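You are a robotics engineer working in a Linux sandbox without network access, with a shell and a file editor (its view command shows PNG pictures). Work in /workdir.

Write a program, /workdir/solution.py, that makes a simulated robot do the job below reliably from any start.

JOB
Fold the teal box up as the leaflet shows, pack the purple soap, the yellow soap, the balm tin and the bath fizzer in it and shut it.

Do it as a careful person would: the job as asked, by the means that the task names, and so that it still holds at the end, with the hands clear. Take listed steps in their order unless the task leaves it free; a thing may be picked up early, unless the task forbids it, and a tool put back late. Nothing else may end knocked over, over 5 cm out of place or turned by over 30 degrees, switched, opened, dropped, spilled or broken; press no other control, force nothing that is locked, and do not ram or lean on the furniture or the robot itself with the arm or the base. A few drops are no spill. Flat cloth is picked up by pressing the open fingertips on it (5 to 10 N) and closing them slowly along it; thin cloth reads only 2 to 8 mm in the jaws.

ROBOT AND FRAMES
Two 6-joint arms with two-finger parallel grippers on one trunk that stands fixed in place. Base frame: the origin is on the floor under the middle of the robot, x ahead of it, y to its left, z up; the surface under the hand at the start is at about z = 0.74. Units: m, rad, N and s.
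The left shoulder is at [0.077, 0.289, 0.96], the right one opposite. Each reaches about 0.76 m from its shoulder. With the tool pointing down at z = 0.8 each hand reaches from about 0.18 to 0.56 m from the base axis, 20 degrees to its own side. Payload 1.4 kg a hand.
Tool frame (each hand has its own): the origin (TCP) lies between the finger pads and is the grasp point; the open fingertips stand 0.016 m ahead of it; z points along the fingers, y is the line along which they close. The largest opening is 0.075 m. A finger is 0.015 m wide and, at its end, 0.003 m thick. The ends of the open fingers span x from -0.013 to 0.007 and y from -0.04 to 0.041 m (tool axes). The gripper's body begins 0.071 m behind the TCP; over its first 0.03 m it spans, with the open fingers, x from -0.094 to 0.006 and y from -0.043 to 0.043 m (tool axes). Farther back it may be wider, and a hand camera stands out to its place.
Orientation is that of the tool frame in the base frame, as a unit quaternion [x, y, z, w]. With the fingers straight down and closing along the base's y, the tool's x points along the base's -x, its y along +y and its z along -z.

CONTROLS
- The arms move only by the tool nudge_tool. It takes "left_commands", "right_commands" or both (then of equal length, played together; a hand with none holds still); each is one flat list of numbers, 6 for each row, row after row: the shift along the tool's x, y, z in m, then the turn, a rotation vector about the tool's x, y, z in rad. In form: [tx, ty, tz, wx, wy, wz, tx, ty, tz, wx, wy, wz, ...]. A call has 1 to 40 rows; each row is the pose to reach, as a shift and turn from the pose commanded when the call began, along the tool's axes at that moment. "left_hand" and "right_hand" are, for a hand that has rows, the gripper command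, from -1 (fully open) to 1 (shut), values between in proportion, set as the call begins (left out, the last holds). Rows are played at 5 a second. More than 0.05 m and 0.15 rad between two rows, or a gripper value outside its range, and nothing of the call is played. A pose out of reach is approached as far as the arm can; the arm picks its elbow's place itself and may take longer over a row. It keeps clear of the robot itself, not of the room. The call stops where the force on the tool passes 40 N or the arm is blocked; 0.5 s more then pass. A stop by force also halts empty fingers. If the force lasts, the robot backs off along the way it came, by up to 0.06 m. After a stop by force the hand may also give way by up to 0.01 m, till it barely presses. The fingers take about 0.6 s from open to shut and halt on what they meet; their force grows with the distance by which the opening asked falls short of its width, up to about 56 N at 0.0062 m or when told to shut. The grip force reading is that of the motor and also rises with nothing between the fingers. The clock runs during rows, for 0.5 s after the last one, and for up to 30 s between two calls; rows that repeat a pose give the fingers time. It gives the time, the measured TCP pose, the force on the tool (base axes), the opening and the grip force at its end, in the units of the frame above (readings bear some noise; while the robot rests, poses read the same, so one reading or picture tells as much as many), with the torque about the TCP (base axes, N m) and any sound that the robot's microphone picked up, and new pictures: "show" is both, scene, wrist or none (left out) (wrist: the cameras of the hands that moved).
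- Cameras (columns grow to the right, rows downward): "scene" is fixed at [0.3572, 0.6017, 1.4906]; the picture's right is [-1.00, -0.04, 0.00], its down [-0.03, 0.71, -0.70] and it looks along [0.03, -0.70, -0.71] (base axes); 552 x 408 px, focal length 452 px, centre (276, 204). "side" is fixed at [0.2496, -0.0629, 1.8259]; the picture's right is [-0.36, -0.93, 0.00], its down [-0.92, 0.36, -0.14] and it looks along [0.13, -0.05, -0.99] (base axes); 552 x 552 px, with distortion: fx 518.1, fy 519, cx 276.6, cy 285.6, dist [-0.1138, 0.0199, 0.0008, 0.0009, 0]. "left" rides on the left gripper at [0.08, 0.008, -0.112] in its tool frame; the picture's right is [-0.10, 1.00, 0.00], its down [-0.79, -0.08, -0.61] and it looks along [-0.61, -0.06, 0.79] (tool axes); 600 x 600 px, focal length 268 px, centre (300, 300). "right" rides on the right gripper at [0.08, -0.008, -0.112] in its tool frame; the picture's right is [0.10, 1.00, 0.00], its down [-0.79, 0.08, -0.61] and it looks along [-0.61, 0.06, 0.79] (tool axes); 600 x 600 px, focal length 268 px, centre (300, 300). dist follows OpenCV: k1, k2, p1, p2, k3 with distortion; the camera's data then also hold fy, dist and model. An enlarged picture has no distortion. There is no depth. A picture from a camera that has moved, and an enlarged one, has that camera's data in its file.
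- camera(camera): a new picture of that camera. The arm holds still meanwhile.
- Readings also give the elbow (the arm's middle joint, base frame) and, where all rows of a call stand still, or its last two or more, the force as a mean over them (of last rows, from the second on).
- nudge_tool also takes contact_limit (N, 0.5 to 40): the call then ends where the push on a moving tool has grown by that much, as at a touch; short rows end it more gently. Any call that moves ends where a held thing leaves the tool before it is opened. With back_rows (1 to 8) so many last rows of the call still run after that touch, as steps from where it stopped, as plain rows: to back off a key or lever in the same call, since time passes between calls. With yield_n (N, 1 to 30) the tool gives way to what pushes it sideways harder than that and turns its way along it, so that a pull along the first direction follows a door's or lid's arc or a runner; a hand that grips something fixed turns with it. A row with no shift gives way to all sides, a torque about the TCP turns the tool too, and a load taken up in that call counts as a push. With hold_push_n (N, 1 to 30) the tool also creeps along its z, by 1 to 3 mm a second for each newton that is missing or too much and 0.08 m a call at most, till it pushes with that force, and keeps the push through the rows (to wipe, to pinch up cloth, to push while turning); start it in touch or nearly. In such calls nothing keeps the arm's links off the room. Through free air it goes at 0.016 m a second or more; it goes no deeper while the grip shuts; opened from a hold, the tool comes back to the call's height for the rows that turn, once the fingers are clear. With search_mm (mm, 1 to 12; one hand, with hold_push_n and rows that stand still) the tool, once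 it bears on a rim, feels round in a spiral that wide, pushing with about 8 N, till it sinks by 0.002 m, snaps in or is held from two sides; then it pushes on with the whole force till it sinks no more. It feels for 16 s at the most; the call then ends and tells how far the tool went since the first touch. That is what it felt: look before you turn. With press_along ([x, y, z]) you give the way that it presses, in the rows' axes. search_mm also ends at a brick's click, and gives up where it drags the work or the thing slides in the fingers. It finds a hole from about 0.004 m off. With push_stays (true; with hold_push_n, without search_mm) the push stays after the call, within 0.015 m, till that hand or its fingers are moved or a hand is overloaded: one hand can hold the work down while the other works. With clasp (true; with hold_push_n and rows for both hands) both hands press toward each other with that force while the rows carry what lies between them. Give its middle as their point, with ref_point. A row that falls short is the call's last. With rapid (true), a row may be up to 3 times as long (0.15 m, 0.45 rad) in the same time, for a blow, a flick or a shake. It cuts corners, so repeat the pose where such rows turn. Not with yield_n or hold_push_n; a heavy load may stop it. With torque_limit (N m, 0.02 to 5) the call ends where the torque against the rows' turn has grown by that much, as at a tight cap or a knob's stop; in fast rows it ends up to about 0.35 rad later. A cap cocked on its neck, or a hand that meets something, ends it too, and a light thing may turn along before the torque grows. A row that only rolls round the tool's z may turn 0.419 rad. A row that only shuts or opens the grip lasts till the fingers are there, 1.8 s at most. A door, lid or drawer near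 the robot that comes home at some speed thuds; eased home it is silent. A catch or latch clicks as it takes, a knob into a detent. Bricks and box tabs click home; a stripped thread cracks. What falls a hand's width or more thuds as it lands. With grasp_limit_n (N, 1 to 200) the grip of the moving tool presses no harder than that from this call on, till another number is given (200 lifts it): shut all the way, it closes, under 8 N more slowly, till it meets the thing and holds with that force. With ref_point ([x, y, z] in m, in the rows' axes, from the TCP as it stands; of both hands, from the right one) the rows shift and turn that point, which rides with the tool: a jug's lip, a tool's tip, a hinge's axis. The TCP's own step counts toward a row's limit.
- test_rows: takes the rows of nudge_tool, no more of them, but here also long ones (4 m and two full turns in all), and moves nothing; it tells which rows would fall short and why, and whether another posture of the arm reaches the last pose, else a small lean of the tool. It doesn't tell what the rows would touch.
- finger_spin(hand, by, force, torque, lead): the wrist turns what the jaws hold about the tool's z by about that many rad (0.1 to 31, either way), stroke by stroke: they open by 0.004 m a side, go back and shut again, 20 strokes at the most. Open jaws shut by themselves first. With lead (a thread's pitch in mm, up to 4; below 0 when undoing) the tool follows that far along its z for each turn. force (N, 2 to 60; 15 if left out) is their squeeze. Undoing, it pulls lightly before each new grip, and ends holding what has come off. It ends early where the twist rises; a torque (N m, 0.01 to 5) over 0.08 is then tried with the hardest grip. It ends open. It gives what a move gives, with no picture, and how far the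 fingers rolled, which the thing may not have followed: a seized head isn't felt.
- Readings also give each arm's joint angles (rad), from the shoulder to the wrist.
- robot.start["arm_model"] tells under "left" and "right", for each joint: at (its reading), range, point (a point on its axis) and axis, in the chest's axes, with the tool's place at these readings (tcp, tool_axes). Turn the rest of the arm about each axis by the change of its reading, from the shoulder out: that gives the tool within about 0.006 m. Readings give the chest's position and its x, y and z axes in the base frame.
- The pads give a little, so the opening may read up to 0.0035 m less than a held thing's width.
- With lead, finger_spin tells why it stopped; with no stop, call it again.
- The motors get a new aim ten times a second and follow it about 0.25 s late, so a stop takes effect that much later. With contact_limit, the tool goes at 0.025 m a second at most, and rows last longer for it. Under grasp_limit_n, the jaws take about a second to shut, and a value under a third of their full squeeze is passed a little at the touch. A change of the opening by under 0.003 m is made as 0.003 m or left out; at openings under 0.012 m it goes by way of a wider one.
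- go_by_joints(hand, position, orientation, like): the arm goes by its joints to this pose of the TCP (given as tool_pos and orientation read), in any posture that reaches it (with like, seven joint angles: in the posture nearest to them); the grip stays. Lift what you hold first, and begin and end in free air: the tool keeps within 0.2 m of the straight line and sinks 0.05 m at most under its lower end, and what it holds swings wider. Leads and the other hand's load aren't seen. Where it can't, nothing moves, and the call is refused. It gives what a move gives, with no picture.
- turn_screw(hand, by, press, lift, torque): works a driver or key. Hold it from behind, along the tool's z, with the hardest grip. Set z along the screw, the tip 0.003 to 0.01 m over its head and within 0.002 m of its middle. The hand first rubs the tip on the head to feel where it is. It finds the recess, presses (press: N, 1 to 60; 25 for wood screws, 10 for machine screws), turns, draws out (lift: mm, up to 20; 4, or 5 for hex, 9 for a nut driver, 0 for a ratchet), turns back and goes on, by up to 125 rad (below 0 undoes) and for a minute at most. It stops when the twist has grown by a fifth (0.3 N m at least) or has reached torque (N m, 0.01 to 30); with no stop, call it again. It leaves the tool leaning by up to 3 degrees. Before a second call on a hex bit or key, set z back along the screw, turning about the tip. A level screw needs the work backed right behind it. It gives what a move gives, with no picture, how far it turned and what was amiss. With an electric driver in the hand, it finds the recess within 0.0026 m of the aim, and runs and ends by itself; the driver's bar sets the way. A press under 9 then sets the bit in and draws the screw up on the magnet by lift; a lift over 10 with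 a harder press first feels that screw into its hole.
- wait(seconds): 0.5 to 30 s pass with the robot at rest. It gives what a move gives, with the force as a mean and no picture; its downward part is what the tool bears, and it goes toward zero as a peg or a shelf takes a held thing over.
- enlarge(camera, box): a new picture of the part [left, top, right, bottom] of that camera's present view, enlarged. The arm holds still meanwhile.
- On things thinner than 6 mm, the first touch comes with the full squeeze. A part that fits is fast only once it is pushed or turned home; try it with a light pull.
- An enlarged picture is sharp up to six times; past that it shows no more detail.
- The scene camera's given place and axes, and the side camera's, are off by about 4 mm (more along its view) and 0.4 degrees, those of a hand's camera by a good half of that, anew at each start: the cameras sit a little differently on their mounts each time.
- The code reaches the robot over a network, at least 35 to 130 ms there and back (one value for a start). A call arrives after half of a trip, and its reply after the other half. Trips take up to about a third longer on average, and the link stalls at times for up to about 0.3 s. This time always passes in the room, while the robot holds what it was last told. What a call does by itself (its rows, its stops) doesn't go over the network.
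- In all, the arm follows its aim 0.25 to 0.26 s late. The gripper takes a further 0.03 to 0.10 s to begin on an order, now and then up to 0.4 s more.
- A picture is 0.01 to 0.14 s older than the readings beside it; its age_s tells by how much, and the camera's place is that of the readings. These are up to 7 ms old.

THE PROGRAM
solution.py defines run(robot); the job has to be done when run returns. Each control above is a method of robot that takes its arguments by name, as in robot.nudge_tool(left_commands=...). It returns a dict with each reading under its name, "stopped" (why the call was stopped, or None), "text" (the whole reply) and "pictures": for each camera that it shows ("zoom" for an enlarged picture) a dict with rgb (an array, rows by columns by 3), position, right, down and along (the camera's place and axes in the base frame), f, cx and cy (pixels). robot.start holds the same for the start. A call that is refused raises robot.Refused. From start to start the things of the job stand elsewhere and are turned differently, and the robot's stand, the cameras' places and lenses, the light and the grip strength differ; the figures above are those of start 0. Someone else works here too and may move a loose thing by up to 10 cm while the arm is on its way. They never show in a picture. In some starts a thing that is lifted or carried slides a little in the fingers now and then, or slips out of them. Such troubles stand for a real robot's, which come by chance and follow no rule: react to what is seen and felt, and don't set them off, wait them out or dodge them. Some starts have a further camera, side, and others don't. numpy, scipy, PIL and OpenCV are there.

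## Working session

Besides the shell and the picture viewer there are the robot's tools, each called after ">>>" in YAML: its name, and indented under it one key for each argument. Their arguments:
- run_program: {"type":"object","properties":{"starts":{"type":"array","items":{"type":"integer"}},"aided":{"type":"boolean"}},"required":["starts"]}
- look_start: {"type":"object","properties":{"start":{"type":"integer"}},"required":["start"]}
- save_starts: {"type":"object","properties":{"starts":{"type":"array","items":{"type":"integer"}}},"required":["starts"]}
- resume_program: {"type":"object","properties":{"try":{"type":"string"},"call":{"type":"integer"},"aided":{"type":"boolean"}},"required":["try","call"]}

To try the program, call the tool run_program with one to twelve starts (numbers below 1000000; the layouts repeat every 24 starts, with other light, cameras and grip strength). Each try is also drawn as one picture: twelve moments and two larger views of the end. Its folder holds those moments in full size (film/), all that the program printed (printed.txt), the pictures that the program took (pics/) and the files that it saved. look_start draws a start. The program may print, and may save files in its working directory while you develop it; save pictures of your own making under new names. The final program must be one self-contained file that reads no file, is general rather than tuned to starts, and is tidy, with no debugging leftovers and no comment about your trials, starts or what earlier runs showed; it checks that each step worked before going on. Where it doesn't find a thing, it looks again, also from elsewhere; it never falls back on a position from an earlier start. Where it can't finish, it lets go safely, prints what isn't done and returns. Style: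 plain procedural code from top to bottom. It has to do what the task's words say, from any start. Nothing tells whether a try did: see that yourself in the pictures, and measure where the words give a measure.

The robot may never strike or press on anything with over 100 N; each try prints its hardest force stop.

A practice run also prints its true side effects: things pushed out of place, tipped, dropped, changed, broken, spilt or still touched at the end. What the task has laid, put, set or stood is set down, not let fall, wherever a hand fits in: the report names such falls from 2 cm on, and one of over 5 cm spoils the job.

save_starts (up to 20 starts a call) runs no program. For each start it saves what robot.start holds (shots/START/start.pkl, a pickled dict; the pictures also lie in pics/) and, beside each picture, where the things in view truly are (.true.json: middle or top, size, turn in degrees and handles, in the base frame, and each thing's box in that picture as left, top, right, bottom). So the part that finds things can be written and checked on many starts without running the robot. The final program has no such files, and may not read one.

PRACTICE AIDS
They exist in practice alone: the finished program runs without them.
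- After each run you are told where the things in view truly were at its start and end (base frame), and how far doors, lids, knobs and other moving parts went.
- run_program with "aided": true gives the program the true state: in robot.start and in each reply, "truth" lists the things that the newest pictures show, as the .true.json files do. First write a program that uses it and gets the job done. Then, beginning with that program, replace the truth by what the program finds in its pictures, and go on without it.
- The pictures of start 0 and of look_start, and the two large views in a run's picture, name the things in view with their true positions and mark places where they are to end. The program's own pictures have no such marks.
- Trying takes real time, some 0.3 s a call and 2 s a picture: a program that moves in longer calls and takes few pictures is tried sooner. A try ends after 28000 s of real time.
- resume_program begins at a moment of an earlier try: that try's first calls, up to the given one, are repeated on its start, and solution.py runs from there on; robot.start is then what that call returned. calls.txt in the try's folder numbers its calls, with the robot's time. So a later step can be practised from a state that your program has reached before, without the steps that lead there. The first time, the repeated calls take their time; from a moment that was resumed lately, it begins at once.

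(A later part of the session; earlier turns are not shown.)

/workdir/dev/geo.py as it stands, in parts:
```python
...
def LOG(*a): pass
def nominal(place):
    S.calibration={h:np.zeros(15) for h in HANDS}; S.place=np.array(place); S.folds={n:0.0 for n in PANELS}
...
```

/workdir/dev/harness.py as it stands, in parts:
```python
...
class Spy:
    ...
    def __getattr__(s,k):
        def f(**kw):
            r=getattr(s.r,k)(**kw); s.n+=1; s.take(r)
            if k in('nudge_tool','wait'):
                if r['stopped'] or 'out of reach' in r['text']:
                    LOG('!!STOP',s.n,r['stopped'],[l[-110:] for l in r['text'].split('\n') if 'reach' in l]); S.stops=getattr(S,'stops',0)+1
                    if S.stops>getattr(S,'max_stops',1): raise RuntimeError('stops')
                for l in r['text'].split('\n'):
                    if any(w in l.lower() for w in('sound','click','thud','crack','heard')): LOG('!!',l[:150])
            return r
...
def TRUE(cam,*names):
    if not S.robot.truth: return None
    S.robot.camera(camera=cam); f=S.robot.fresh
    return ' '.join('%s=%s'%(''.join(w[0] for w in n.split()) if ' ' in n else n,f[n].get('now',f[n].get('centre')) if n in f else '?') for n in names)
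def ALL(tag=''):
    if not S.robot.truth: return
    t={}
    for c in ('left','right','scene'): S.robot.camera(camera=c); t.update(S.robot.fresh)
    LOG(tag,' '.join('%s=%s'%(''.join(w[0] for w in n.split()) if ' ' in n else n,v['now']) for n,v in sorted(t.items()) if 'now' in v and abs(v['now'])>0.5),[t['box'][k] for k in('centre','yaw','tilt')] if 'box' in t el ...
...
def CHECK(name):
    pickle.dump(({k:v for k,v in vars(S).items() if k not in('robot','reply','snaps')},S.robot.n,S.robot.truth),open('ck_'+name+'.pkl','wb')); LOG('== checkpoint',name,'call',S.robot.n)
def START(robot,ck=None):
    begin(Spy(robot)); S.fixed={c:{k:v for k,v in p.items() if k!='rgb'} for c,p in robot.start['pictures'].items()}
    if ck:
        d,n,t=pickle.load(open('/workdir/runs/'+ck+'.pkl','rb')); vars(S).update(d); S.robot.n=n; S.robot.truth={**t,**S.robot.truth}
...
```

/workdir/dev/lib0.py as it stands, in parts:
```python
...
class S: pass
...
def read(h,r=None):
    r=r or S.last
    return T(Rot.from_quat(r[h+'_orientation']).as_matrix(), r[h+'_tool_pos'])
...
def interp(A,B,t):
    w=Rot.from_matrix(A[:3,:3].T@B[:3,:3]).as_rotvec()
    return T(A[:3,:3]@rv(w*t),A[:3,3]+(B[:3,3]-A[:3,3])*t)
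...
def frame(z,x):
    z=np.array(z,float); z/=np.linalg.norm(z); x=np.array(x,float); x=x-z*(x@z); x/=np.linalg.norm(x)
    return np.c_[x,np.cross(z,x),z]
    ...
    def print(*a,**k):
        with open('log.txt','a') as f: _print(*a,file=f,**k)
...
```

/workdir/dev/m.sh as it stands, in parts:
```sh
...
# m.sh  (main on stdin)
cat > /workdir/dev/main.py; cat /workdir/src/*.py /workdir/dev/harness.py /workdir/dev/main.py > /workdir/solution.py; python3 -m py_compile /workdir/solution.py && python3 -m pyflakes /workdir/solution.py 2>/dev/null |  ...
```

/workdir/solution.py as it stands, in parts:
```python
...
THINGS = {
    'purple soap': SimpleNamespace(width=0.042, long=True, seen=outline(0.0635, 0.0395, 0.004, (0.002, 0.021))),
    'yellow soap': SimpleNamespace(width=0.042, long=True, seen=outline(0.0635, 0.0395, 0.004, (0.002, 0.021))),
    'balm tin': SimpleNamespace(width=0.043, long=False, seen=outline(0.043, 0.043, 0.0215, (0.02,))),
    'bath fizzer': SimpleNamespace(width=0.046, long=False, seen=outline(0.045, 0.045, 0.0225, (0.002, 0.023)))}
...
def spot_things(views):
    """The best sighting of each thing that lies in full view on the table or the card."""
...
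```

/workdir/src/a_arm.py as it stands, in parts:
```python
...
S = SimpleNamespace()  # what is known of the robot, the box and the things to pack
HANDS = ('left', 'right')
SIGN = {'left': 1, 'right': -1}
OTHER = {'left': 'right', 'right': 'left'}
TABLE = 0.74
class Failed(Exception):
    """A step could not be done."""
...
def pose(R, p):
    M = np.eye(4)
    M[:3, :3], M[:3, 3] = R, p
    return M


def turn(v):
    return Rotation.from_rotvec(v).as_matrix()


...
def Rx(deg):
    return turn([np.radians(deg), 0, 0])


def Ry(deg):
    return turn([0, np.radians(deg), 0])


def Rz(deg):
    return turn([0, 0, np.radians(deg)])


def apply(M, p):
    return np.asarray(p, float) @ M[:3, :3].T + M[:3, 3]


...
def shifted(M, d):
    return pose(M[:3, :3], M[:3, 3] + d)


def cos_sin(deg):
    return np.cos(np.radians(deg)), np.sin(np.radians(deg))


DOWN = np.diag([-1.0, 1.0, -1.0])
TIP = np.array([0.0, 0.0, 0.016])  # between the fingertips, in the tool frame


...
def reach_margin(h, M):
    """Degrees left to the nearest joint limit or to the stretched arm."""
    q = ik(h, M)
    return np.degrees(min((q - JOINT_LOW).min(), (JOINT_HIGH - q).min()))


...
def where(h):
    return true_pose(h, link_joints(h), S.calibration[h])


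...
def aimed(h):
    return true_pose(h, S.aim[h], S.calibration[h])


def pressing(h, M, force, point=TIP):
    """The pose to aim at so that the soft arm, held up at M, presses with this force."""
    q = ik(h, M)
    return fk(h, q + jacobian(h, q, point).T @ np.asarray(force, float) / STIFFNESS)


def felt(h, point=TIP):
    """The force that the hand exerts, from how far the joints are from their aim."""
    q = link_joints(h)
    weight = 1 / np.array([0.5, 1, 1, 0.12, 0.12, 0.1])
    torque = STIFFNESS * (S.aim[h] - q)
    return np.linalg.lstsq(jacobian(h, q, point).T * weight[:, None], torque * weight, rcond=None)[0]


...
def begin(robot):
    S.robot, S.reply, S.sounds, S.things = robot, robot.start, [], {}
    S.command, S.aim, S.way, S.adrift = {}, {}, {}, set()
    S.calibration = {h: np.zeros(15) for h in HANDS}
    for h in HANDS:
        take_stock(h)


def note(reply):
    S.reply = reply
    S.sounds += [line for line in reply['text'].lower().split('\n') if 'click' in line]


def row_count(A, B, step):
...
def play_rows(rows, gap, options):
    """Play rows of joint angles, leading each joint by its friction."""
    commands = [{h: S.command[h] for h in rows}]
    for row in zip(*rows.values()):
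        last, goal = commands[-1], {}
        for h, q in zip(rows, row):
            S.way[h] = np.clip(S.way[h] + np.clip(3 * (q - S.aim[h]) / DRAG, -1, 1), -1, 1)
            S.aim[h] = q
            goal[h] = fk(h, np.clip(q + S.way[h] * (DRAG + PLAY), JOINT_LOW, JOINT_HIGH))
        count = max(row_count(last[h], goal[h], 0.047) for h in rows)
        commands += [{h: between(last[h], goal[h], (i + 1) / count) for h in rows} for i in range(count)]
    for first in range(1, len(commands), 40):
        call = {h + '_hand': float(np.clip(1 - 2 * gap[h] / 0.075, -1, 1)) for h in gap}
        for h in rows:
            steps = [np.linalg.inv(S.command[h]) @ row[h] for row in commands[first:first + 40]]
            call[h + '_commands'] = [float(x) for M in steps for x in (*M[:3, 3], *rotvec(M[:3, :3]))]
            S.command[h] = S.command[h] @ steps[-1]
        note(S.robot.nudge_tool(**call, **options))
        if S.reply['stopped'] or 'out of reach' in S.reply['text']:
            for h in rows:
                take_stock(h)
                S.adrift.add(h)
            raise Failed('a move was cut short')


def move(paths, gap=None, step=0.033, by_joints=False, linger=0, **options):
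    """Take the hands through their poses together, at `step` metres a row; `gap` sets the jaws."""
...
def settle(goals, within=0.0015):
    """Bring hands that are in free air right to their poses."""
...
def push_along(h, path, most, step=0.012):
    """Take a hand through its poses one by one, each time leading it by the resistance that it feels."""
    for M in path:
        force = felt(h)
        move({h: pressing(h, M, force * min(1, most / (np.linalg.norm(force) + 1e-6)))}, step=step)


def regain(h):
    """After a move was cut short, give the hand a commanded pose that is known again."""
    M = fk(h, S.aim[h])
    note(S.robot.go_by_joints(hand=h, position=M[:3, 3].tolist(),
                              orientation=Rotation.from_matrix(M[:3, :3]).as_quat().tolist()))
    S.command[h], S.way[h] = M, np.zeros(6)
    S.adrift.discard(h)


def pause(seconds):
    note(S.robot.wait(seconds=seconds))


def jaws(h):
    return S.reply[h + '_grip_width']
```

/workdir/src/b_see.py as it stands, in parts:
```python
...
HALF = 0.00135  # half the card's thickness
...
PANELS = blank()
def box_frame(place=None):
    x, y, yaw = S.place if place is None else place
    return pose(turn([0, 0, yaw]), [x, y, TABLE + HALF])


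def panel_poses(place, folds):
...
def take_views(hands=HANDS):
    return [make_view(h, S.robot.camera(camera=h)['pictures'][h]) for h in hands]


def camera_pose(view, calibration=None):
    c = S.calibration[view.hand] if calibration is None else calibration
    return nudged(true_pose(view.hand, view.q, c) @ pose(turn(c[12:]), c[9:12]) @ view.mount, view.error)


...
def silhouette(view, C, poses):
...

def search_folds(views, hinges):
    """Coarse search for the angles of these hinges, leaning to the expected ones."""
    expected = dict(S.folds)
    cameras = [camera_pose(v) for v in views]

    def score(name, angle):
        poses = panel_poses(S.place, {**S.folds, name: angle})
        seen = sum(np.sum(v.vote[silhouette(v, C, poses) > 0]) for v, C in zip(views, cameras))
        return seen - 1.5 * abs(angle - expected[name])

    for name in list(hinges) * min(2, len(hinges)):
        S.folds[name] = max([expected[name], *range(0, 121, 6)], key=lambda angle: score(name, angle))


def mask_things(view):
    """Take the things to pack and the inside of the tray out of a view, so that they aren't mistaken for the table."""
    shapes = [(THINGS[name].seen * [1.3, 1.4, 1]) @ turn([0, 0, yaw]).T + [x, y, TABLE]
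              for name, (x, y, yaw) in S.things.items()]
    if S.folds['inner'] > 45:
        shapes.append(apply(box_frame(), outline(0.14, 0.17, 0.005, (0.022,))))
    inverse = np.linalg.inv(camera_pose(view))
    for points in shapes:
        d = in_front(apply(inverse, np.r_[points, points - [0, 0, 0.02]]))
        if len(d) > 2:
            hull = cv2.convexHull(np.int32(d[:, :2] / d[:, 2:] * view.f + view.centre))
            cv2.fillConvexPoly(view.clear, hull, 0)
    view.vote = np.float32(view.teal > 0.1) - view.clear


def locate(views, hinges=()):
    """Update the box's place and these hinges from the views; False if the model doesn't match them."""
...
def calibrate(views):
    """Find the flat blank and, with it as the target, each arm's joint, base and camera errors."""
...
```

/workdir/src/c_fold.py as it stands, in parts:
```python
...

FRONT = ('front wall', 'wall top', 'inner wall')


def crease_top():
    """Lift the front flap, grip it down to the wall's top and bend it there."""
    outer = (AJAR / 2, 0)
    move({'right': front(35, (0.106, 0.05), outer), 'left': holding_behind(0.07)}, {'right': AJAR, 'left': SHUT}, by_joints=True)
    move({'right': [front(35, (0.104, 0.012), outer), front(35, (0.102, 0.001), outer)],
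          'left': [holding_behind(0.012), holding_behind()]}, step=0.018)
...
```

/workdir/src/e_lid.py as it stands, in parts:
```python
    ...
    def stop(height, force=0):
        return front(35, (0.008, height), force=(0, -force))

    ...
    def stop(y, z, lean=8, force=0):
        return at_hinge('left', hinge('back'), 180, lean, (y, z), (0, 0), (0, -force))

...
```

```bash
cd /workdir; rm src/c_fold.py src/d_carry.py src/e_lid.py
cat > src/c_box.py <<'EOF'


# ---------------------------------------------------------------- looking round and backing off

OPEN, SHUT = 0.075, 0.0


def own_side(h, M):
    """A pose given for the left hand, mirrored if the hand is the right one."""
    flip = np.diag([1.0, SIGN[h], 1.0, 1.0])
    return flip @ M @ flip


def home(h):
    return own_side(h, pose(DOWN, [0.30, 0.14, 0.95]))


def aside(h):
    return own_side(h, pose(DOWN, [0.30, 0.25, 0.95]))


def go_home(hands=HANDS):
    move({h: home(h) for h in hands}, {h: OPEN for h in hands}, by_joints=True, grasp_limit_n=200)
    for h in S.adrift & set(hands):
        regain(h)


def rise(hands, height):
    """Lift the fingertips straight up to a height above the table."""
    move({h: shifted(aimed(h), [0, 0, max(0.0, TABLE + height - apply(aimed(h), TIP)[2])]) for h in hands})


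def back_off():
    """Let go of whatever is held and take both hands up and home."""
    for _ in range(3):
        try:
            move({}, {h: min(OPEN, jaws(h) + 0.014) for h in HANDS}, linger=2, grasp_limit_n=200)
            rise(HANDS, 0.1)
            return go_home()
        except Failed:
            pass


def persist(step, *args, tries=4):
    """Do a step; where it fails, back off and try again."""
    for left in range(tries - 1, -1, -1):
        try:
            return step(*args)
        except Failed as failure:
            LOG('!!FAILED', step.__name__, [a for a in args if isinstance(a, str)], failure)
            if not left:
                raise
            back_off()


def views_from(R, place):
    """Pictures from both hands, the left one at this pose and the right one opposite."""
    move({h: own_side(h, pose(R, place)) for h in HANDS}, {h: OPEN for h in HANDS}, by_joints=True, linger=1)
    return take_views()


def find_blank():
    """Look at the flat box in postures like those of the work, calibrate on it and note the things in view."""
    S.balance = {}
    views = [view for R, place in (
        (DOWN, (0.30, 0.14, 0.95)), (DOWN, (0.27, 0.13, 0.86)), (DOWN, (0.42, 0.13, 0.86)),
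        (Rz(-90) @ DOWN, (0.38, 0.16, 0.86)), (Rx(-40) @ Rz(-90) @ DOWN, (0.40, 0.15, 0.86)),
        (Rx(-45) @ DOWN, (0.36, 0.15, 0.84)), (Ry(-30) @ DOWN, (0.38, 0.13, 0.93)),
        (Rz(25) @ DOWN, (0.31, 0.14, 0.88))) for view in views_from(R, place)]
    if not calibrate(views):
        raise Failed('the flat box was not found')
    S.things = spot_things(views)


def find_box(*hinges):
    """Measure the box and these hinges from above, and from elsewhere if it isn't seen there."""
    for R, place in ((DOWN, (0.30, 0.14, 0.95)), (Rz(-50) @ DOWN, (0.33, 0.22, 0.95)),
                     (Ry(-25) @ DOWN, (0.34, 0.18, 0.97))):
        if locate(views_from(R, place), hinges):
            LOG('found', S.place, {k: round(S.folds[k]) for k in hinges})
            return
    raise Failed('the box was not found')


def look(h, *hinges):
    """Measure the box from where a hand hovers, and make sure that it still lies where the hand expects it."""
    place = S.place
    if not locate(take_views([h]), hinges):
        raise Failed('the box was lost from sight')
    if np.linalg.norm((S.place - place) * [1, 1, 0.15]) > 0.025:
        raise Failed('the box has been moved')


# ---------------------------------------------------------------- hands on the box

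def spot(x, y, R):
    """A place on the flat card for the shut fingertips, with the hand's orientation, in the box frame."""
    return pose(R, [x, y, HALF + 0.0015] - R @ TIP)


def pin(h, place, height=0.0, force=0.0):
    """The aim for a hand above such a place, or pressing on it."""
    return pressing(h, shifted(box_frame() @ place, [0, 0, height]), [0, 0, -force])


def hinge(name, along=0.0):
    """A crease's frame: x along it, y toward the flat flap's edge, z out of the inner face of its parent."""
    p = PANELS[name]
    axes = np.c_[p.axis, np.cross([0, 0, 1], p.axis), [0, 0, 1]]
    return panel_poses(S.place, S.folds)[p.parent] @ pose(axes, p.point + along * p.axis)


def at_hinge(h, F, camera, lean, place, outward=0.0, force=(0, 0)):
    """The aim for a hand that closes across the crease F, leans outward and has its camera toward `camera` degrees.

    The point this far outward from between the fingertips is put at `place`, (y, z) in F, and presses with `force`."""
    flip = 1 if F[:2, 0] @ cos_sin(camera) < 0 else -1
    R = Rx(-lean) @ Rz(90 - 90 * flip) @ DOWN
    point = TIP + [0, flip * outward, 0]
    return pressing(h, F @ pose(R, [0, *place] - R @ point), F[:3, :3] @ [0, *force], point)


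def in_hinge(h, F, outward=0.0):
    """Where the point this far outward from between the fingertips is, as (y, z) in F."""
    M = np.linalg.inv(F) @ where(h)
    return apply(M, TIP + [0, np.sign(M[1, 1]) * outward, 0])[1:]


def on_wall(h, name, along, camera, height=0.0):
    """The fingers round a flap that stands up."""
    angle = S.folds[name]
    return at_hinge(h, hinge(name, along), camera, 90 - angle, polar(0.019, angle) + [0, height])


def grip_wall(h, name, along, camera, force):
    move({h: on_wall(h, name, along, camera, 0.06)}, {h: 0.034}, by_joints=True)
    move({h: on_wall(h, name, along, camera)}, step=0.02)
    move({}, {h: SHUT}, linger=4, grasp_limit_n=force)
    LOG('gripped', name, jaws(h))
    if not 0.001 < jaws(h) < 0.014:
        raise Failed(f'the {name} is not between the fingers')


def let_go(h):
    move({}, {h: 0.034}, linger=1, grasp_limit_n=200)
    rise([h], 0.085)


# ---------------------------------------------------------------- placing the box

FLAT_PLACE = np.array([0.41, 0.06, 0.0])  # the front toward the robot
TURNED_PLACE = np.array([0.375, -0.055, np.pi / 2])  # the front to the right, the lid to the left
TURNED = Rz(-90)  # from the base's axes to those of the turned box
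CAMERA, BODY = np.array([0.1, 0.0, -0.112]), np.array([-0.094, 0.0, -0.09])  # the hand's outermost points


def slide_blank(goal):
    """Press on the flat blank with both hands and slide it."""
    start = S.place
    spots = {h: [0.04, 0, HALF + 0.001] + turn([0, 0, -start[2] / 2]) @ [0, 0.085 * SIGN[h], 0] for h in HANDS}

    def on_blank(h, place, height, force=0, drag=0):
        R = own_side(h, pose(Rx(-15) @ Rz(-30) @ DOWN, 0))[:3, :3]
        tip = apply(box_frame(place), spots[h] + [0, 0, height])
        return pressing(h, pose(R, tip - R @ TIP), drag * np.clip(felt(h), -4, 4) * [1, 1, 0] - [0, 0, force])

    move({h: on_blank(h, start, 0.06) for h in HANDS}, {h: SHUT for h in HANDS}, by_joints=True)
    move({h: [on_blank(h, start, 0.01), on_blank(h, start, 0), on_blank(h, start, 0, 5)] for h in HANDS}, step=0.012)
    for t in (0.15, 0.35, 0.55, 0.78, 1, 1):
        move({h: on_blank(h, start + (goal - start) * [t * t, t, t], 0, 5, 1) for h in HANDS}, step=0.012)
    move({h: [on_blank(h, goal, 0.002), on_blank(h, goal, 0.06)] for h in HANDS})
    S.place = goal


def drag_box(goal, walls):
    """Take the box by the handiest of these walls and drag it."""
    frames = [box_frame(S.place + t * (goal - S.place)) for t in np.linspace(0, 1, 7)]

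    def ease(choice):
        h, name, camera = choice
        grip = np.linalg.inv(box_frame()) @ on_wall(h, name, 0, camera)
        return min(min(reach_margin(h, B @ grip), 1000 * (apply(B @ grip, [CAMERA, BODY])[:, 0].min() - 0.17),
                       60 + 500 * SIGN[h] * (B @ grip)[1, 3]) for B in frames)

    h, name, camera = max(((h, name, np.degrees(S.place[2]) + a) for h in HANDS for name in walls
                           for a in ((90, 270) if name == 'front' else (0, 180))), key=ease)
    LOG('drag', h, name, camera, ease((h, name, camera)))
    move({OTHER[h]: aside(OTHER[h])}, by_joints=True)
    grip_wall(h, name, 0, camera, 15)
    grip = np.linalg.inv(box_frame()) @ aimed(h)
    move({h: [B @ grip for B in frames]}, step=0.02, linger=1)
    push_along(h, [frames[-1] @ grip], 2)
    S.place = goal
    let_go(h)


def place_box(goal, slack, *hinges):
    """Measure the box and these hinges; bring it to the goal if it is further off than the slack."""
    for _ in range(4):
        find_box(*hinges)
        if np.linalg.norm((S.place - goal) * [1, 1, 0.15]) < slack:
            return
        walls = [name for name in ('left side', 'right side') if S.folds[name] > 45]
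        if walls:
            drag_box(goal, ['front'] if S.folds['inner'] > 80 else walls)
        else:
            slide_blank(goal)
    raise Failed('the box could not be brought into reach')
EOF
cat > src/d_fold.py <<'EOF'


# ---------------------------------------------------------------- folding a flap

def crease(h, name, width, along, camera):
    """Break the crease of a flap that lies flat.

    One fingertip holds the card down inside the crease, the other is squeezed on the flap's edge and rolls it up."""
    def astride(gap, roll, height=0.0, force=(0, 0), share=0.0):
        span = gap + 0.004
        place = [width - 0.068, HALF + height] + share * polar(span, roll)
        return at_hinge(h, hinge(name, along), camera, -roll, place, (share - 0.5) * span, force)

    move({OTHER[h]: aside(OTHER[h]), h: pose(Rz(camera - 180) @ DOWN, home(h)[:3, 3] + [0.06, 0, -0.04])}, by_joints=True)
    move({h: astride(OPEN, -2, 0.06)}, by_joints=True)
    look(h)
    move({h: astride(OPEN, -2, 0.008)}, step=0.02)
    settle({h: astride(OPEN, -2, 0.008)})
    move({h: [astride(OPEN, -2, 0, (0, -n), 0.5) for n in (0, 8, 22)]}, step=0.01, linger=1)
    move({h: astride(0.066, -2, 0, (0, -22), 0.5)}, {h: 0.035}, linger=4, grasp_limit_n=16)
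    LOG('squeezed', name, jaws(h), in_hinge(h, hinge(name, along), jaws(h) / 2))
    for roll in np.linspace(2, 530 * width, 4):
        if jaws(h) < 0.045:
            raise Failed(f'the finger slid off the {name}')
        move({h: astride(jaws(h), roll, 0, (-2, -24))}, step=0.006)
    LOG('rolled', name, jaws(h), TRUE(h, name))
    move({h: astride(0.064, 10, 0, (0, -8))}, step=0.012)
    move({h: astride(0.07, 2, 0.002)}, {h: OPEN}, step=0.012, grasp_limit_n=200)
    move({h: astride(OPEN, -2, 0.06)})
    S.folds[name] = 15
    look(h, name)
    LOG('creased', name, S.folds[name], TRUE(h, name))
    if S.folds[name] < 7:
        raise Failed(f'the {name} could not be creased')


def fold_over(h, name, width, along, camera, hold, far, seconds):
    """Take a creased flap up by its edge, fold it to `far` degrees and keep it there; it springs back to over half."""
    g, F, low, gap = OTHER[h], hinge(name, along), 0.62 * width, 0.026

    def finger(y, z, force=(0, 0)):
        return at_hinge(h, F, camera, 14, (y, z), gap / 2, force)

    def on_edge(angle):
        return finger(*polar(width, angle) - [0, 0.008])

    def on_face(angle):
        return finger(*polar(low, angle) + polar(HALF, angle - 90))

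    move({h: finger(width + 0.01, 0.06), g: pin(g, hold, 0.07)}, {h: gap, g: SHUT}, by_joints=True)
    move({h: [finger(width + 0.01, 0.012), finger(width + 0.008, 0)], g: [pin(g, hold, 0.012), pin(g, hold)]}, step=0.018)
    move({h: finger(width, -0.0005), g: pin(g, hold, 0, 26)}, step=0.012)
    move({h: [finger(width - 0.002, 0, (-2, 0)), finger(width - 0.005, 0.006, (-4, 1))]}, step=0.01)
    push_along(h, [on_edge(a) for a in (42, 56, 70, 84)], 13)
    push_along(h, [on_face(a) for a in np.linspace(100, far, 1 + int(np.ceil((far - 100) / 16)))], 13)
    LOG('far', TRUE(h, name), in_hinge(h, F, 0.013), felt(h).round(1), felt(g).round(1))
    pause(seconds)
    S.folds[name] = 0.57 * far
    clear = polar(width, S.folds[name])[0] + 0.012
    move({h: [on_face(a) for a in np.linspace(far, S.folds[name], 4)[1:]] + [finger(clear, low), finger(clear, 0.06)],
          g: [pin(g, hold, 0, 26)] * 3 + [pin(g, hold), pin(g, hold, 0.05)]}, step=0.02)
    seen = locate(take_views(), [name])
    LOG('set', name, seen, S.folds[name], S.place, TRUE(h, name))
    if not seen:
        find_box(name)


# ---------------------------------------------------------------- the sides and their ears

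def on_base(h):
    """Where a hand holds the base down, out of the other hand's way."""
    return own_side(h, spot(0, 0.058, Rx(-22) @ DOWN))


def crease_side(h):
    name = h + ' side'
    place_box(FLAT_PLACE, 0.02, name)
    if S.folds[name] < 7:
        crease('left', name, 0.043, -0.02 if h == 'left' else 0.03, 180)


def fold_side(h):
    name = h + ' side'
    place_box(FLAT_PLACE, 0.035, name)
    fold_over(h, name, 0.043, 0, 180, on_base(OTHER[h]), 140, 8)
    if S.folds[name] < 68:
        raise Failed(f'the {name} does not stay up')


def ear_pose(h, end, angle, force=0.0, clear=0.0, height=0.0):
    """The shut fingertips low against the outer face of an ear at this angle; `end` is -1 in front and 1 behind."""
    c, s = cos_sin(angle)
    out, inward = np.array([end * c, -s, 0]), np.array([-end * s, -c, 0])
    place = [end * 0.0733, 0.0925, 0.012 + height] + 0.037 * out - (HALF + 0.005 + clear) * inward
    roll = np.interp(angle, [0, 60], [-122, -135]) if end < 0 else 20
    R = Rx(-np.interp(angle, [30, 110], [28, 14])) @ Rz(roll) @ DOWN
    B = box_frame()
    return pressing(h, B @ own_side(h, pose(R, place - R @ TIP)), B[:3, :3] @ (force * inward * [1, SIGN[h], 1]))


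def fold_ears(h):
    """Push a side's ears in, far enough for them to stay across the box."""
    g, ears = OTHER[h], {1: h + ' back ear', -1: h + ' front ear'}
    place_box(FLAT_PLACE, 0.035, h + ' side', *ears.values())
    hold = on_base(g)
    move({g: pin(g, hold, 0.07)}, {g: SHUT, h: SHUT}, by_joints=True)
    move({g: [pin(g, hold, 0.015), pin(g, hold), pin(g, hold, 0, 15)]}, step=0.015)
    for end in [end for end, name in ears.items() if S.folds[name] < 72]:
        move({h: ear_pose(h, end, 0, 0, 0.02, 0.06)}, by_joints=True)
        move({h: ear_pose(h, end, 0, 0, 0.02)}, step=0.02)
        move({h: [ear_pose(h, end, angle, np.interp(angle, [0, 25, 55], [1, 2.5, 1]))
                  for angle in (0, 12, 25, 40, 55, 70, 85, 100, 115, 130 if end > 0 else 145)]}, step=0.016)
        pause(4)
        move({h: [ear_pose(h, end, angle, 0, 0.003) for angle in (115, 95, 75)]
              + [ear_pose(h, end, 65, 0, 0.008, 0.06)]}, step=0.02)
        S.folds[ears[end]] = 85
    move({g: [pin(g, hold), pin(g, hold, 0.07)]}, step=0.02)
    find_box(h + ' side', *ears.values())
    ALL('ears')
    if min(S.folds[name] for name in ears.values()) < 65:
        raise Failed(f'the {h} ears do not stay in')


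# ---------------------------------------------------------------- the front wall

BEHIND_FRONT = spot(0.0315, 0.012, TURNED @ Rx(-28) @ DOWN)  # where the left hand holds the base of the turned box


def front(lean, place, outward=0.0, force=(0, 0)):
    """The right hand's aim at the front crease of the turned box."""
    return at_hinge('right', hinge('front'), 180, lean, place, outward, force)


def crease_front():
    """Hold the front wall down and tip the box up over it until the crease between them gives."""
    place_box(TURNED_PLACE, 0.013, 'left side', 'right side', 'front')
    if S.folds['front'] > 7:
        return
    F, hold = hinge('front'), spot(-0.0915, 0.008, TURNED @ Rx(30) @ DOWN)
    move({'right': pin('right', hold, 0.07)}, {'right': SHUT}, by_joints=True)
    grip_wall('left', 'left side', 0.04, 90, 14)
    move({'right': [pin('right', hold, 0.012), pin('right', hold), pin('right', hold, 0, 18)]}, step=0.015)
    grip = aimed('left')

    def tipped(angle, force=0):
        G = F @ pose(Rx(-angle), 0) @ np.linalg.inv(F)
        upright = pose(Ry(0.85 * angle * np.sign(F[:3, 0] @ grip[:3, 1])), 0)
        return pressing('left', G @ grip @ upright, force * G[:3, 2])

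    move({'left': [tipped(a, n) for a, n in ((10, 1.5), (20, 3), (28, 3.5), (36, 3))]}, step=0.012)
    pause(2)
    LOG('tipped', TRUE('right', 'front wall'))
    move({'left': [tipped(a) for a in (30, 20, 12)]}, step=0.015)
    move({'left': [tipped(a) for a in (9, 6, 3, 0)],
          'right': [pin('right', hold, 0, 3)] + [pin('right', hold, z) for z in (0.004, 0.01, 0.07)]}, step=0.015)
    let_go('left')
    S.folds['front'] = 10
    find_box('front')
    if S.folds['front'] < 6:
        raise Failed('the front wall could not be creased')


def crease_top():
    """Lift the front flap, grip it down to the wall's top and bend it there."""
    place_box(TURNED_PLACE, 0.025, 'front', 'top')
    if S.folds['top'] > 14:
        return
    gap, top = 0.04, polar(0.044, 55)
    move({'right': front(35, (0.106, 0.05), gap / 2), 'left': pin('left', BEHIND_FRONT, 0.07)},
         {'right': gap, 'left': SHUT}, by_joints=True)
    move({'right': [front(35, (0.104, 0.012), gap / 2), front(35, (0.102, 0.001), gap / 2)],
          'left': [pin('left', BEHIND_FRONT, 0.012), pin('left', BEHIND_FRONT)]}, step=0.018)
    move({'right': front(35, (0.084, 0.001), gap / 2, (-1, 0)), 'left': pin('left', BEHIND_FRONT, 0, 18)}, step=0.012)
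    move({'right': [front(35, polar(r, a), gap / 2, polar(2, a + 90)) for r, a in ((0.072, 10), (0.058, 28), (0.046, 48))]},
         step=0.014)
    move({'right': front(35, top, force=polar(2, 145))}, {'right': 0.016}, step=0.008)
    move({}, {'right': SHUT}, linger=3, grasp_limit_n=50)
    LOG('gripped', jaws('right'), TRUE('right', *FRONT), in_hinge('right', hinge('front')))
    if jaws('right') < 0.001:
        raise Failed('the front flap is not between the fingers')
    move({'right': [front(lean, top, force=polar(n, 145)) for lean, n in ((22, -1), (10, -3), (0, -4), (-8, -3))]},
         step=0.014, linger=2)
    LOG('bent', TRUE('right', *FRONT))
    move({'right': front(10, top)}, step=0.025)
    move({'right': front(20, top)}, {'right': 0.05}, linger=1, grasp_limit_n=200)
    move({'right': front(30, polar(0.105, 50)), 'left': [pin('left', BEHIND_FRONT), pin('left', BEHIND_FRONT, 0.07)]},
         step=0.025)
    S.folds.update(front=25, top=21)
    find_box('front', 'top')
    ALL('top')
    if S.folds['front'] + S.folds['top'] < 30:
        raise Failed('the top of the front wall could not be creased')


def lock_front():
    """Push the front wall up and its flap over the ears, press the inner wall down and pinch until it clicks."""
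    def leading(gap, lean, place, force=(0, 0)):
        return front(lean, place, -gap / 2 - 0.002, force)

    def height():
        return in_hinge('right', hinge('front'), -jaws('right') / 2 - 0.002)[1]

    def bear(gap, lean, y, force):
        sideways = np.clip(hinge('front')[:3, 1] @ felt('right'), -5, 5)
        move({'right': leading(gap, lean, (y, height()), (sideways, -force))}, {'right': gap}, step=0.012)
        TELL((y, force))

    place_box(TURNED_PLACE, 0.025, 'front', 'top', 'inner')
    wide, narrow, S.clicks = 0.046, 0.036, 0
    move({'right': leading(wide, 20, (0.11, 0.09)), 'left': pin('left', BEHIND_FRONT, 0.07)},
         {'right': wide, 'left': SHUT}, by_joints=True)
    move({'right': [leading(wide, 20, (0.11, z)) for z in (0.07, 0.055, 0.045)],
          'left': [pin('left', BEHIND_FRONT, 0.012), pin('left', BEHIND_FRONT), pin('left', BEHIND_FRONT, 0, 18)]}, step=0.015)
    move({'right': [leading(wide, 20, (0.06, 0.05), (-1, 0)), leading(wide, 20, (0.025, 0.066), (-2, 0)),
                    leading(wide, 20, (-0.005, 0.069), (-3, 0)), leading(wide, 18, (-0.022, 0.066), (-3, -2)),
                    leading(wide, 14, (-0.031, 0.056), (-1, -4))]}, step=0.012)
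    TELL('over')
    for force in (12, 16, 19, 22, 24):
        bear(wide, 10, -0.035, force)
        if height() < 0.044:
            break
    for y in (-0.032, -0.029):
        bear(wide, 10, y, 4)
    for force in (8, 11, 14, 17):
        bear(narrow, 6, -0.032, force)
        if height() < 0.03:
            break
    push_along('right', [leading(narrow, 0, (-0.035, z)) for z in (0.018, 0.012, 0.007)], 12, 0.006)
    TELL('down')
    if height() > 0.02:
        raise Failed('the inner wall does not go down')
    move({'right': front(0, (-0.0035, 0.008))}, {'right': SHUT}, step=0.004, linger=4, grasp_limit_n=50)
    TELL('pinched')
    move({}, {'right': SHUT}, linger=2, grasp_limit_n=8)
    middle, low = in_hinge('right', hinge('front'))
    move({'right': [front(0, (middle, low), force=(0, -n)) for n in (8, 13, 17)]}, step=0.006, linger=1)
    TELL('seated')
    move({'right': front(0, (middle, low))}, step=0.012)
    move({}, {'right': 0.022}, linger=1, grasp_limit_n=200)
    move({'right': front(0, (middle, 0.056))}, step=0.02)
    move({}, {'right': SHUT}, linger=2)
    settle({'right': front(0, (middle - 0.002, 0.054))})
    move({'right': [front(0, (middle - 0.002, 0.045), force=(0, -n)) for n in (0, 8, 16, 24)]}, step=0.008, linger=1)
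    TELL('pressed')
    move({'right': [front(0, (middle - 0.002, 0.047)), front(0, (middle, 0.1))],
          'left': [pin('left', BEHIND_FRONT), pin('left', BEHIND_FRONT, 0.09)]}, step=0.02)
    if not S.clicks:
        S.folds.update(front=55, top=50, inner=50)
        raise Failed('the tabs did not click home')
    S.folds.update({name: 90 for h in HANDS for name in ('front', 'top', 'inner', h + ' side', h + ' front ear')})
    find_box('front')
    if S.folds['front'] < 78:
        raise Failed('the front wall does not stay up')
EOF
cat > src/e_carry.py <<'EOF'


# ---------------------------------------------------------------- moving the things

PAD = np.array([-0.003, 0.0, 0.009])  # the middle of a grip on a thing, in the tool frame
PARKING = {'left': [(0.29, 0.44), (0.39, 0.44), (0.29, 0.54), (0.39, 0.54)],
           'right': [(0.28, -0.37), (0.38, -0.37), (0.28, -0.47), (0.38, -0.47)]}
SLOTS = {'left': [(0.031, 0.042), (0.031, -0.034)], 'right': [(-0.02, 0.042), (-0.02, -0.034)]}


def find_thing(name):
    """Look for a thing from above both sides of the table, and from elsewhere if it isn't there."""
    for R, place in ((DOWN, (0.38, 0.30, 0.97)), (Ry(-30) @ DOWN, (0.52, 0.2, 0.95)),
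                     (Rz(-60) @ DOWN, (0.33, 0.42, 0.94)), (Rz(-90) @ DOWN, (0.36, 0.12, 0.94)),
                     (Rz(40) @ Ry(-20) @ DOWN, (0.46, 0.36, 0.95)), (DOWN, (0.44, 0.12, 0.93)),
                     (DOWN, (0.30, 0.14, 0.95))):
        seen = spot_things(views_from(R, place))
        S.things.update(seen)
        if name in seen:
            return
    raise Failed(f'the {name} was not found')


def grasp(place, camera, lean, height=0.0):
    """The fingers round a thing at this place, with the camera toward `camera` degrees."""
    R = Rz(camera - 180) @ DOWN @ Ry(lean)
    return pose(R, [place[0], place[1], TABLE + 0.014 + height] - R @ PAD)


def best_camera(h, name, place, lean, aligned):
    """The cost and the camera's direction of the handiest grasp at a place; `aligned` keeps it along the yaw."""
    inward = 180 + np.degrees(np.arctan2(place[1] - 0.3 * SIGN[h], place[0] - 0.06))
    rolls = (np.degrees(place[2]) - inward + 90) % 180 - 90 + np.array([-180, 0, 180]) if aligned else range(-120, 121, 10)

    def cost(roll):
        M = grasp(place, inward + roll, lean)
        margin = min(reach_margin(h, M), reach_margin(h, shifted(M, [0, 0, 0.07])))
        ahead = apply(M, [CAMERA, BODY])[:, 0]
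        tips = apply(M, [[0, 0.043, 0], [0, -0.043, 0]])[:, :2]
        room = min([np.linalg.norm(tips - p[:2], axis=1).min() for n, p in S.things.items() if n != name] + [0.05])
        return (0.02 * abs(roll) + 100 * (abs(roll) > 150) + 3 * max(0, 4 - margin) + 0.2 * max(0, 18 - margin)
                + 1000 * (max(0, 0.18 - ahead.min()) + 0.05 - room) + 100 * (h == 'right') * max(0, ahead.max() - 0.48))

    return min((cost(roll), inward + roll) for roll in rolls)


def plan_carry(h, name, goal, packing):
    """The lean of the hand and the camera's directions at the start and at the goal."""
    plans = []
    for lean in (0,) if packing else (0, 15, -15, 30, -30):
        first = best_camera(h, name, S.things[name], lean, THINGS[name].long)
        last = best_camera(h, name, goal, lean, THINGS[name].long or packing)
        plans.append((first[0] + last[0] + 0.1 * abs(lean), lean, first[1], last[1]))
    return min(plans)[1:]


def look_at(h, name):
    """Measure a thing from where the hand hovers, or else search for it. Tells how far it is from where it was."""
    place = S.things[name]
    seen = spot_things(take_views([h]))
    S.things.update(seen)
    if name not in seen:
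        LOG('!!UNSEEN', name)
        find_thing(name)
        return np.inf
    return np.linalg.norm(seen[name][:2] - place[:2])


def pick_up(h, name, goal, packing):
    """Look at the thing from close by and grip it. Gives the plan for carrying it."""
    lean, camera, _ = plan_carry(h, name, goal, packing)
    move({h: grasp(S.things[name], camera, lean, 0.07)}, {h: OPEN}, by_joints=True, linger=1)
    if look_at(h, name) > 0.015:
        raise Failed(f'the {name} has been moved')
    lean, camera, last = plan_carry(h, name, goal, packing)
    move({h: grasp(S.things[name], camera, lean, 0.06)}, by_joints=True)
    move({h: grasp(S.things[name], camera, lean)}, step=0.02, linger=1)
    move({}, {h: SHUT}, linger=3, grasp_limit_n=15)
    LOG('gripped', name, S.things[name], lean, round(camera), round(last), jaws(h))
    if abs(jaws(h) - THINGS[name].width) > 0.006:
        raise Failed(f'the {name} is not between the fingers')
    return lean, camera, last


def carry(h, name, goal, gate=None):
    """Carry a thing low over the table and set it down at the goal (x, y, yaw).

    A gate is the way into the box: a point outside it, a point inside it and the height between them."""
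    lean, first, last = pick_up(h, name, goal, gate is not None)
    start, steps = S.things[name], np.linspace(0, 1, 9)
    places = start[:2] + steps[:, None] * ((gate[0] if gate else goal)[:2] - start[:2])
    crowded = any(np.linalg.norm(places - p[:2], axis=1).min() < 0.08 for n, p in S.things.items() if n != name)
    path = [grasp(p, first + t * (last - first), lean, 0.034 if crowded else 0.014) for p, t in zip(places, steps)]
    if gate:
        path += [grasp(p, last, lean, gate[2]) for p in (gate[0], gate[0], gate[1], goal)]
    move({h: path}, step=0.025)
    move({h: grasp(goal, last, lean, 0.002 if gate else -0.001)}, step=0.012, linger=1)
    LOG('down', name, jaws(h), apply(where(h), PAD), felt(h).round(1))
    move({}, {h: THINGS[name].width + 0.011}, linger=1, grasp_limit_n=200)
    move({h: grasp(goal, last, lean, 0.08)}, step=0.025)
    S.things[name] = goal
    move({}, {h: OPEN}, linger=1)
    off = look_at(h, name)
    LOG('lies', name, off)


def parked(name):
    x, y, _ = S.things[name]
    return x < 0.42 and (y > 0.41 or y < -0.34)


def park(name):
    """Move a thing to the side, out of the way of the box."""
    if name not in S.things:
        find_thing(name)
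    if not parked(name):
        h = 'left' if S.things[name][1] > 0 else 'right'
        others = np.array([p[:2] for n, p in S.things.items() if n != name] + [(0, 0)])
        place = max(PARKING[h], key=lambda p: min(0.09, np.linalg.norm(others - p, axis=1).min()))
        carry(h, name, np.array([*place, 0.0]))
        go_home()
    if not parked(name):
        raise Failed(f'the {name} could not be moved aside')


def packed(name):
    x, y, _ = apply(np.linalg.inv(box_frame()), [*S.things[name][:2], TABLE])
    return abs(x) < 0.05 and abs(y) < 0.065


def pack(name):
    """Put a thing in a free quarter of the box: over the front wall from the right, between the ears from the left."""
    place_box(TURNED_PLACE, 0.025)
    if not packed(name):
        B, h = box_frame(), 'left' if S.things[name][1] > S.place[1] else 'right'
        others = np.array([p[:2] for n, p in S.things.items() if n != name])
        x, y = max(SLOTS[h] + SLOTS[OTHER[h]],
                   key=lambda p: min(0.045, np.linalg.norm(others - apply(B, [*p, 0])[:2], axis=1).min()))
        lane, height = (0, 0.036) if h == 'left' else (y, 0.05)
        goal = np.array([*apply(B, [x, y, 0])[:2], S.place[2] + np.pi / 2])
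        move({OTHER[h]: aside(OTHER[h])}, by_joints=True)
        carry(h, name, goal, (apply(B, [0.125 * SIGN[h], lane, 0]), apply(B, [x, lane, 0]), height))
    if not packed(name):
        raise Failed(f'the {name} is not in the box')
EOF
cat > src/f_lid.py <<'EOF'


# ---------------------------------------------------------------- the lid

# For each flap of the lid: its width, the place along its crease and the camera's direction for the left hand,
# where the right hand holds the lid, how far and how long it is folded, and the least angle at which it must stay.
# The wings have to pass the sides by themselves; the tuck keeps some spring, which holds the box shut.
LID_FLAPS = {
    'right wing': ((0.034, -0.21, 270), (spot(0.15, 0.055, TURNED @ Rx(28) @ Rz(120) @ DOWN), 166, 5), 86),
    'left wing': ((0.034, 0.22, 90), (spot(0.155, -0.06, TURNED @ Rx(28) @ Rz(30) @ DOWN), 166, 5), 86),
    'tuck': ((0.035, 0, 180), (spot(0.165, 0, TURNED @ Rx(25) @ DOWN), 108, 0.5), 45)}


def fold_lid_flap(name):
    flap, fold, least = LID_FLAPS[name]
    place_box(TURNED_PLACE, 0.02, name)
    if S.folds[name] < 7:
        crease('left', name, *flap)
    else:
        move({'right': aside('right'), 'left': pose(Rz(flap[2] - 180) @ DOWN, (0.38, 0.18, 0.9))}, by_joints=True)
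    fold_over('left', name, *flap, *fold)
    if S.folds[name] < least:
        raise Failed(f'the {name} does not stay in')


def crease_lid():
    """Lift the lid by its tuck twice: to break the crease of the back wall, then the lid's own."""
    place_box(TURNED_PLACE, 0.02, 'tuck', 'lid')
    if S.folds['lid'] > 12:
        return
    move({'right': aside('right')}, by_joints=True)
    grip_wall('left', 'tuck', 0, 180, 20)
    grip = aimed('left')

    def swung(name, angle):
        F = hinge(name)
        tip = apply(F @ pose(Rx(angle), 0) @ np.linalg.inv(F), apply(grip, TIP))
        R = turn(np.radians(0.9 * angle) * F[:3, 0]) @ grip[:3, :3]
        return pose(R, tip - R @ TIP)

    for name, x, lean, up, down in (('back', 0.071, 14, (14, 28, 38, 46), (25, 12, 4)),
                                    ('lid', 0.11, 22, (12, 24, 36, 46, 52), (40, 30, 22))):
        hold = spot(x, 0, TURNED @ Rx(lean) @ Rz(-25) @ DOWN)
        move({'right': pin('right', hold, 0.06 if name == 'back' else 0.025), 'left': grip}, {'right': SHUT}, by_joints=True)
        move({'right': [pin('right', hold, 0.012), pin('right', hold), pin('right', hold, 0, 16)]}, step=0.015)
        push_along('left', [swung(name, a) for a in up], 5, 0.015)
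        LOG(name, TRUE('left', *LID), felt('left').round(1), felt('right').round(1))
        move({'left': [swung(name, a) for a in down]}, step=0.02)
        move({'right': [pin('right', hold), pin('right', hold, 0.02)]}, step=0.015)
    move({'right': shifted(pin('right', hold, 0.07), [0, -0.03, 0])}, step=0.02)
    move({}, {'left': 0.05}, linger=2, grasp_limit_n=200)
    move({'left': shifted(aimed('left'), [0, 0, 0.06])})
    S.folds.update(back=3, lid=20)
    find_box('lid')
    ALL('lid')
    if S.folds['lid'] < 10:
        raise Failed('the lid could not be creased')


def behind(lean, place, force=(0, 0)):
    """The left hand's aim at the back crease of the turned box."""
    return at_hinge('left', hinge('back'), 180, lean, place, 0, force)


def raise_lid():
    """Get under the lid and push it over, while the right hand stands in front of the box as a stop."""
    move({'left': behind(45, (0.23, 0.13)), 'right': front(35, (0.008, 0.07))}, {h: SHUT for h in HANDS}, by_joints=True)
    move({'left': [behind(60, place) for place in ((0.23, 0.04), (0.19, 0.032), (0.15, 0.032))],
          'right': [front(35, (0.008, 0.012)), front(35, (0.008, 0)), front(35, (0.008, 0), force=(0, -12))]}, step=0.02)
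    move({'left': [behind(lean, (y, z), (-n, 0)) for lean, y, z, n in (
        (60, 0.125, 0.05, 0), (60, 0.095, 0.064, 0.5), (58, 0.06, 0.07, 1), (52, 0.025, 0.074, 2),
        (45, 0, 0.076, 1.5), (38, -0.02, 0.077, 1))]}, step=0.015)
    push_along('left', [behind(36, (-0.036, 0.075)), behind(36, (-0.046, 0.072))], 6, 0.015)
    move({'left': behind(36, (in_hinge('left', hinge('back'))[0] - 0.004, 0.069), (-0.5, -2))}, step=0.01)
    move({'right': [front(35, (0.008, 0.002)), front(25, (0.035, 0.02)), front(15, (0.035, 0.07))]}, step=0.02)
    move({'right': front(15, (0.04, 0.13))}, {'right': 0.034})
    S.folds.update(back=90, lid=55)
    look('right', 'lid')
    LOG('raised', S.place, S.folds['lid'], TRUE('left', *LID), in_hinge('left', hinge('back')), felt('left').round(1))


def tuck_in():
    """With the left hand as a stop behind the box, lead the tuck in behind the inner wall and press the lid down."""
    gap = 0.034

    def on_tuck(tilt, slope, clear=0.0, force=0.0):
        """The outer fingertip on the tuck, the lid `tilt` degrees above level and the tuck `slope` degrees below."""
        corner = [-0.153, 0.044 + clear] + polar(0.143, tilt)
        lean = np.degrees(np.arcsin((polar(0.023, tilt + slope)[1] + HALF) / (gap + 0.002))) - tilt + 9
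        return front(lean, corner + polar(0.023, -slope) + polar(HALF, 90 - slope), gap / 2, (-force, 0))

    tilt = 90 - S.folds['lid']
    move({'right': [on_tuck(tilt, 57 - tilt, 0.03), on_tuck(tilt, 57 - tilt, 0.008)]}, step=0.02)
    move({'right': [on_tuck(tilt, 60 - tilt), on_tuck(26, 42, 0, 0.5)]}, step=0.01)
    TELL_LID('taken')
    move({'left': [behind(30, (0, 0.075)), behind(20, (0.025, 0.055)), behind(10, (0.02, 0.012)), behind(8, (0.006, 0.008))]},
         step=0.015)
    settle({'left': behind(8, (0.006, 0.008))})
    move({'left': [behind(8, (0.006, 0)), behind(8, (0.006, 0), (0, -20))]}, step=0.012)
    for tilt, slope in ((25, 52), (25, 66), (24, 80), (22, 92), (19, 98), (16, 100), (13, 100), (11.5, 98)):
        push_along('right', [on_tuck(tilt, slope, 0, 1)], 5.5, 0.008)
        TELL_LID((tilt, slope))
    inner = -gap / 2 - 0.002
    move({'right': [front(32, (0.012, 0.056), gap / 2), front(12, (-0.026, 0.072), inner), front(12, (-0.026, 0.05), inner)]},
         step=0.01)
    push_along('right', [front(12, (-0.026, z), inner) for z in (0.047, 0.046)], 8, 0.005)
    TELL_LID('down')
    move({'right': front(12, (-0.02, 0.11), inner),
          'left': [behind(8, (0.009, 0.002)), behind(8, (0.03, 0.03)), behind(15, (0.09, 0.1))]}, step=0.015)


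def measure_lid(slack):
    """Tell from above whether the lid lies back, stands or is down, and measure it."""
    views = views_from(DOWN, (0.30, 0.2, 0.95))
    states = [{**S.folds, 'back': back, 'lid': lid, 'tuck': tuck} for back, lid, tuck in
              ((3, 20, 58), (25, 25, 58), (50, 28, 58), (52, 49, 55), (89, 78, 94), (89, 91, 90))]
    S.folds = max(states, key=lambda folds: cover(views, folds))
    LOG('state', [round(cover(views, f)) for f in states])
    place_box(TURNED_PLACE, slack, 'back', 'lid')
    ALL('lid')


def shut_box():
    measure_lid(0.03)
    if S.folds['back'] + S.folds['lid'] < 150:
        raise_lid()
        tuck_in()
        measure_lid(np.inf)
    if S.folds['back'] + S.folds['lid'] < 175:
        raise Failed('the lid does not stay shut')
EOF
cat > src/g_run.py <<'EOF'


# ---------------------------------------------------------------- the job

def fold_tray():
    for step in (crease_side, fold_side, fold_ears):
        for h in HANDS:
            persist(step, h)
        CHECK(step.__name__)
    for step in (crease_front, crease_top, lock_front):
        persist(step)
        CHECK(step.__name__)


def clear_table():
    for name in sorted(THINGS, key=lambda n: -abs(S.things.get(n, [0, 1])[1])):
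        persist(park, name, tries=8)
    CHECK('cleared')


def pack_things():
    for name in sorted(THINGS, key=lambda n: abs(S.things[n][1])):
        persist(pack, name, tries=8)
    S.things = {}
    CHECK('packed')


def shut_lid():
    for name in LID_FLAPS:
        persist(fold_lid_flap, name)
    CHECK('flaps')
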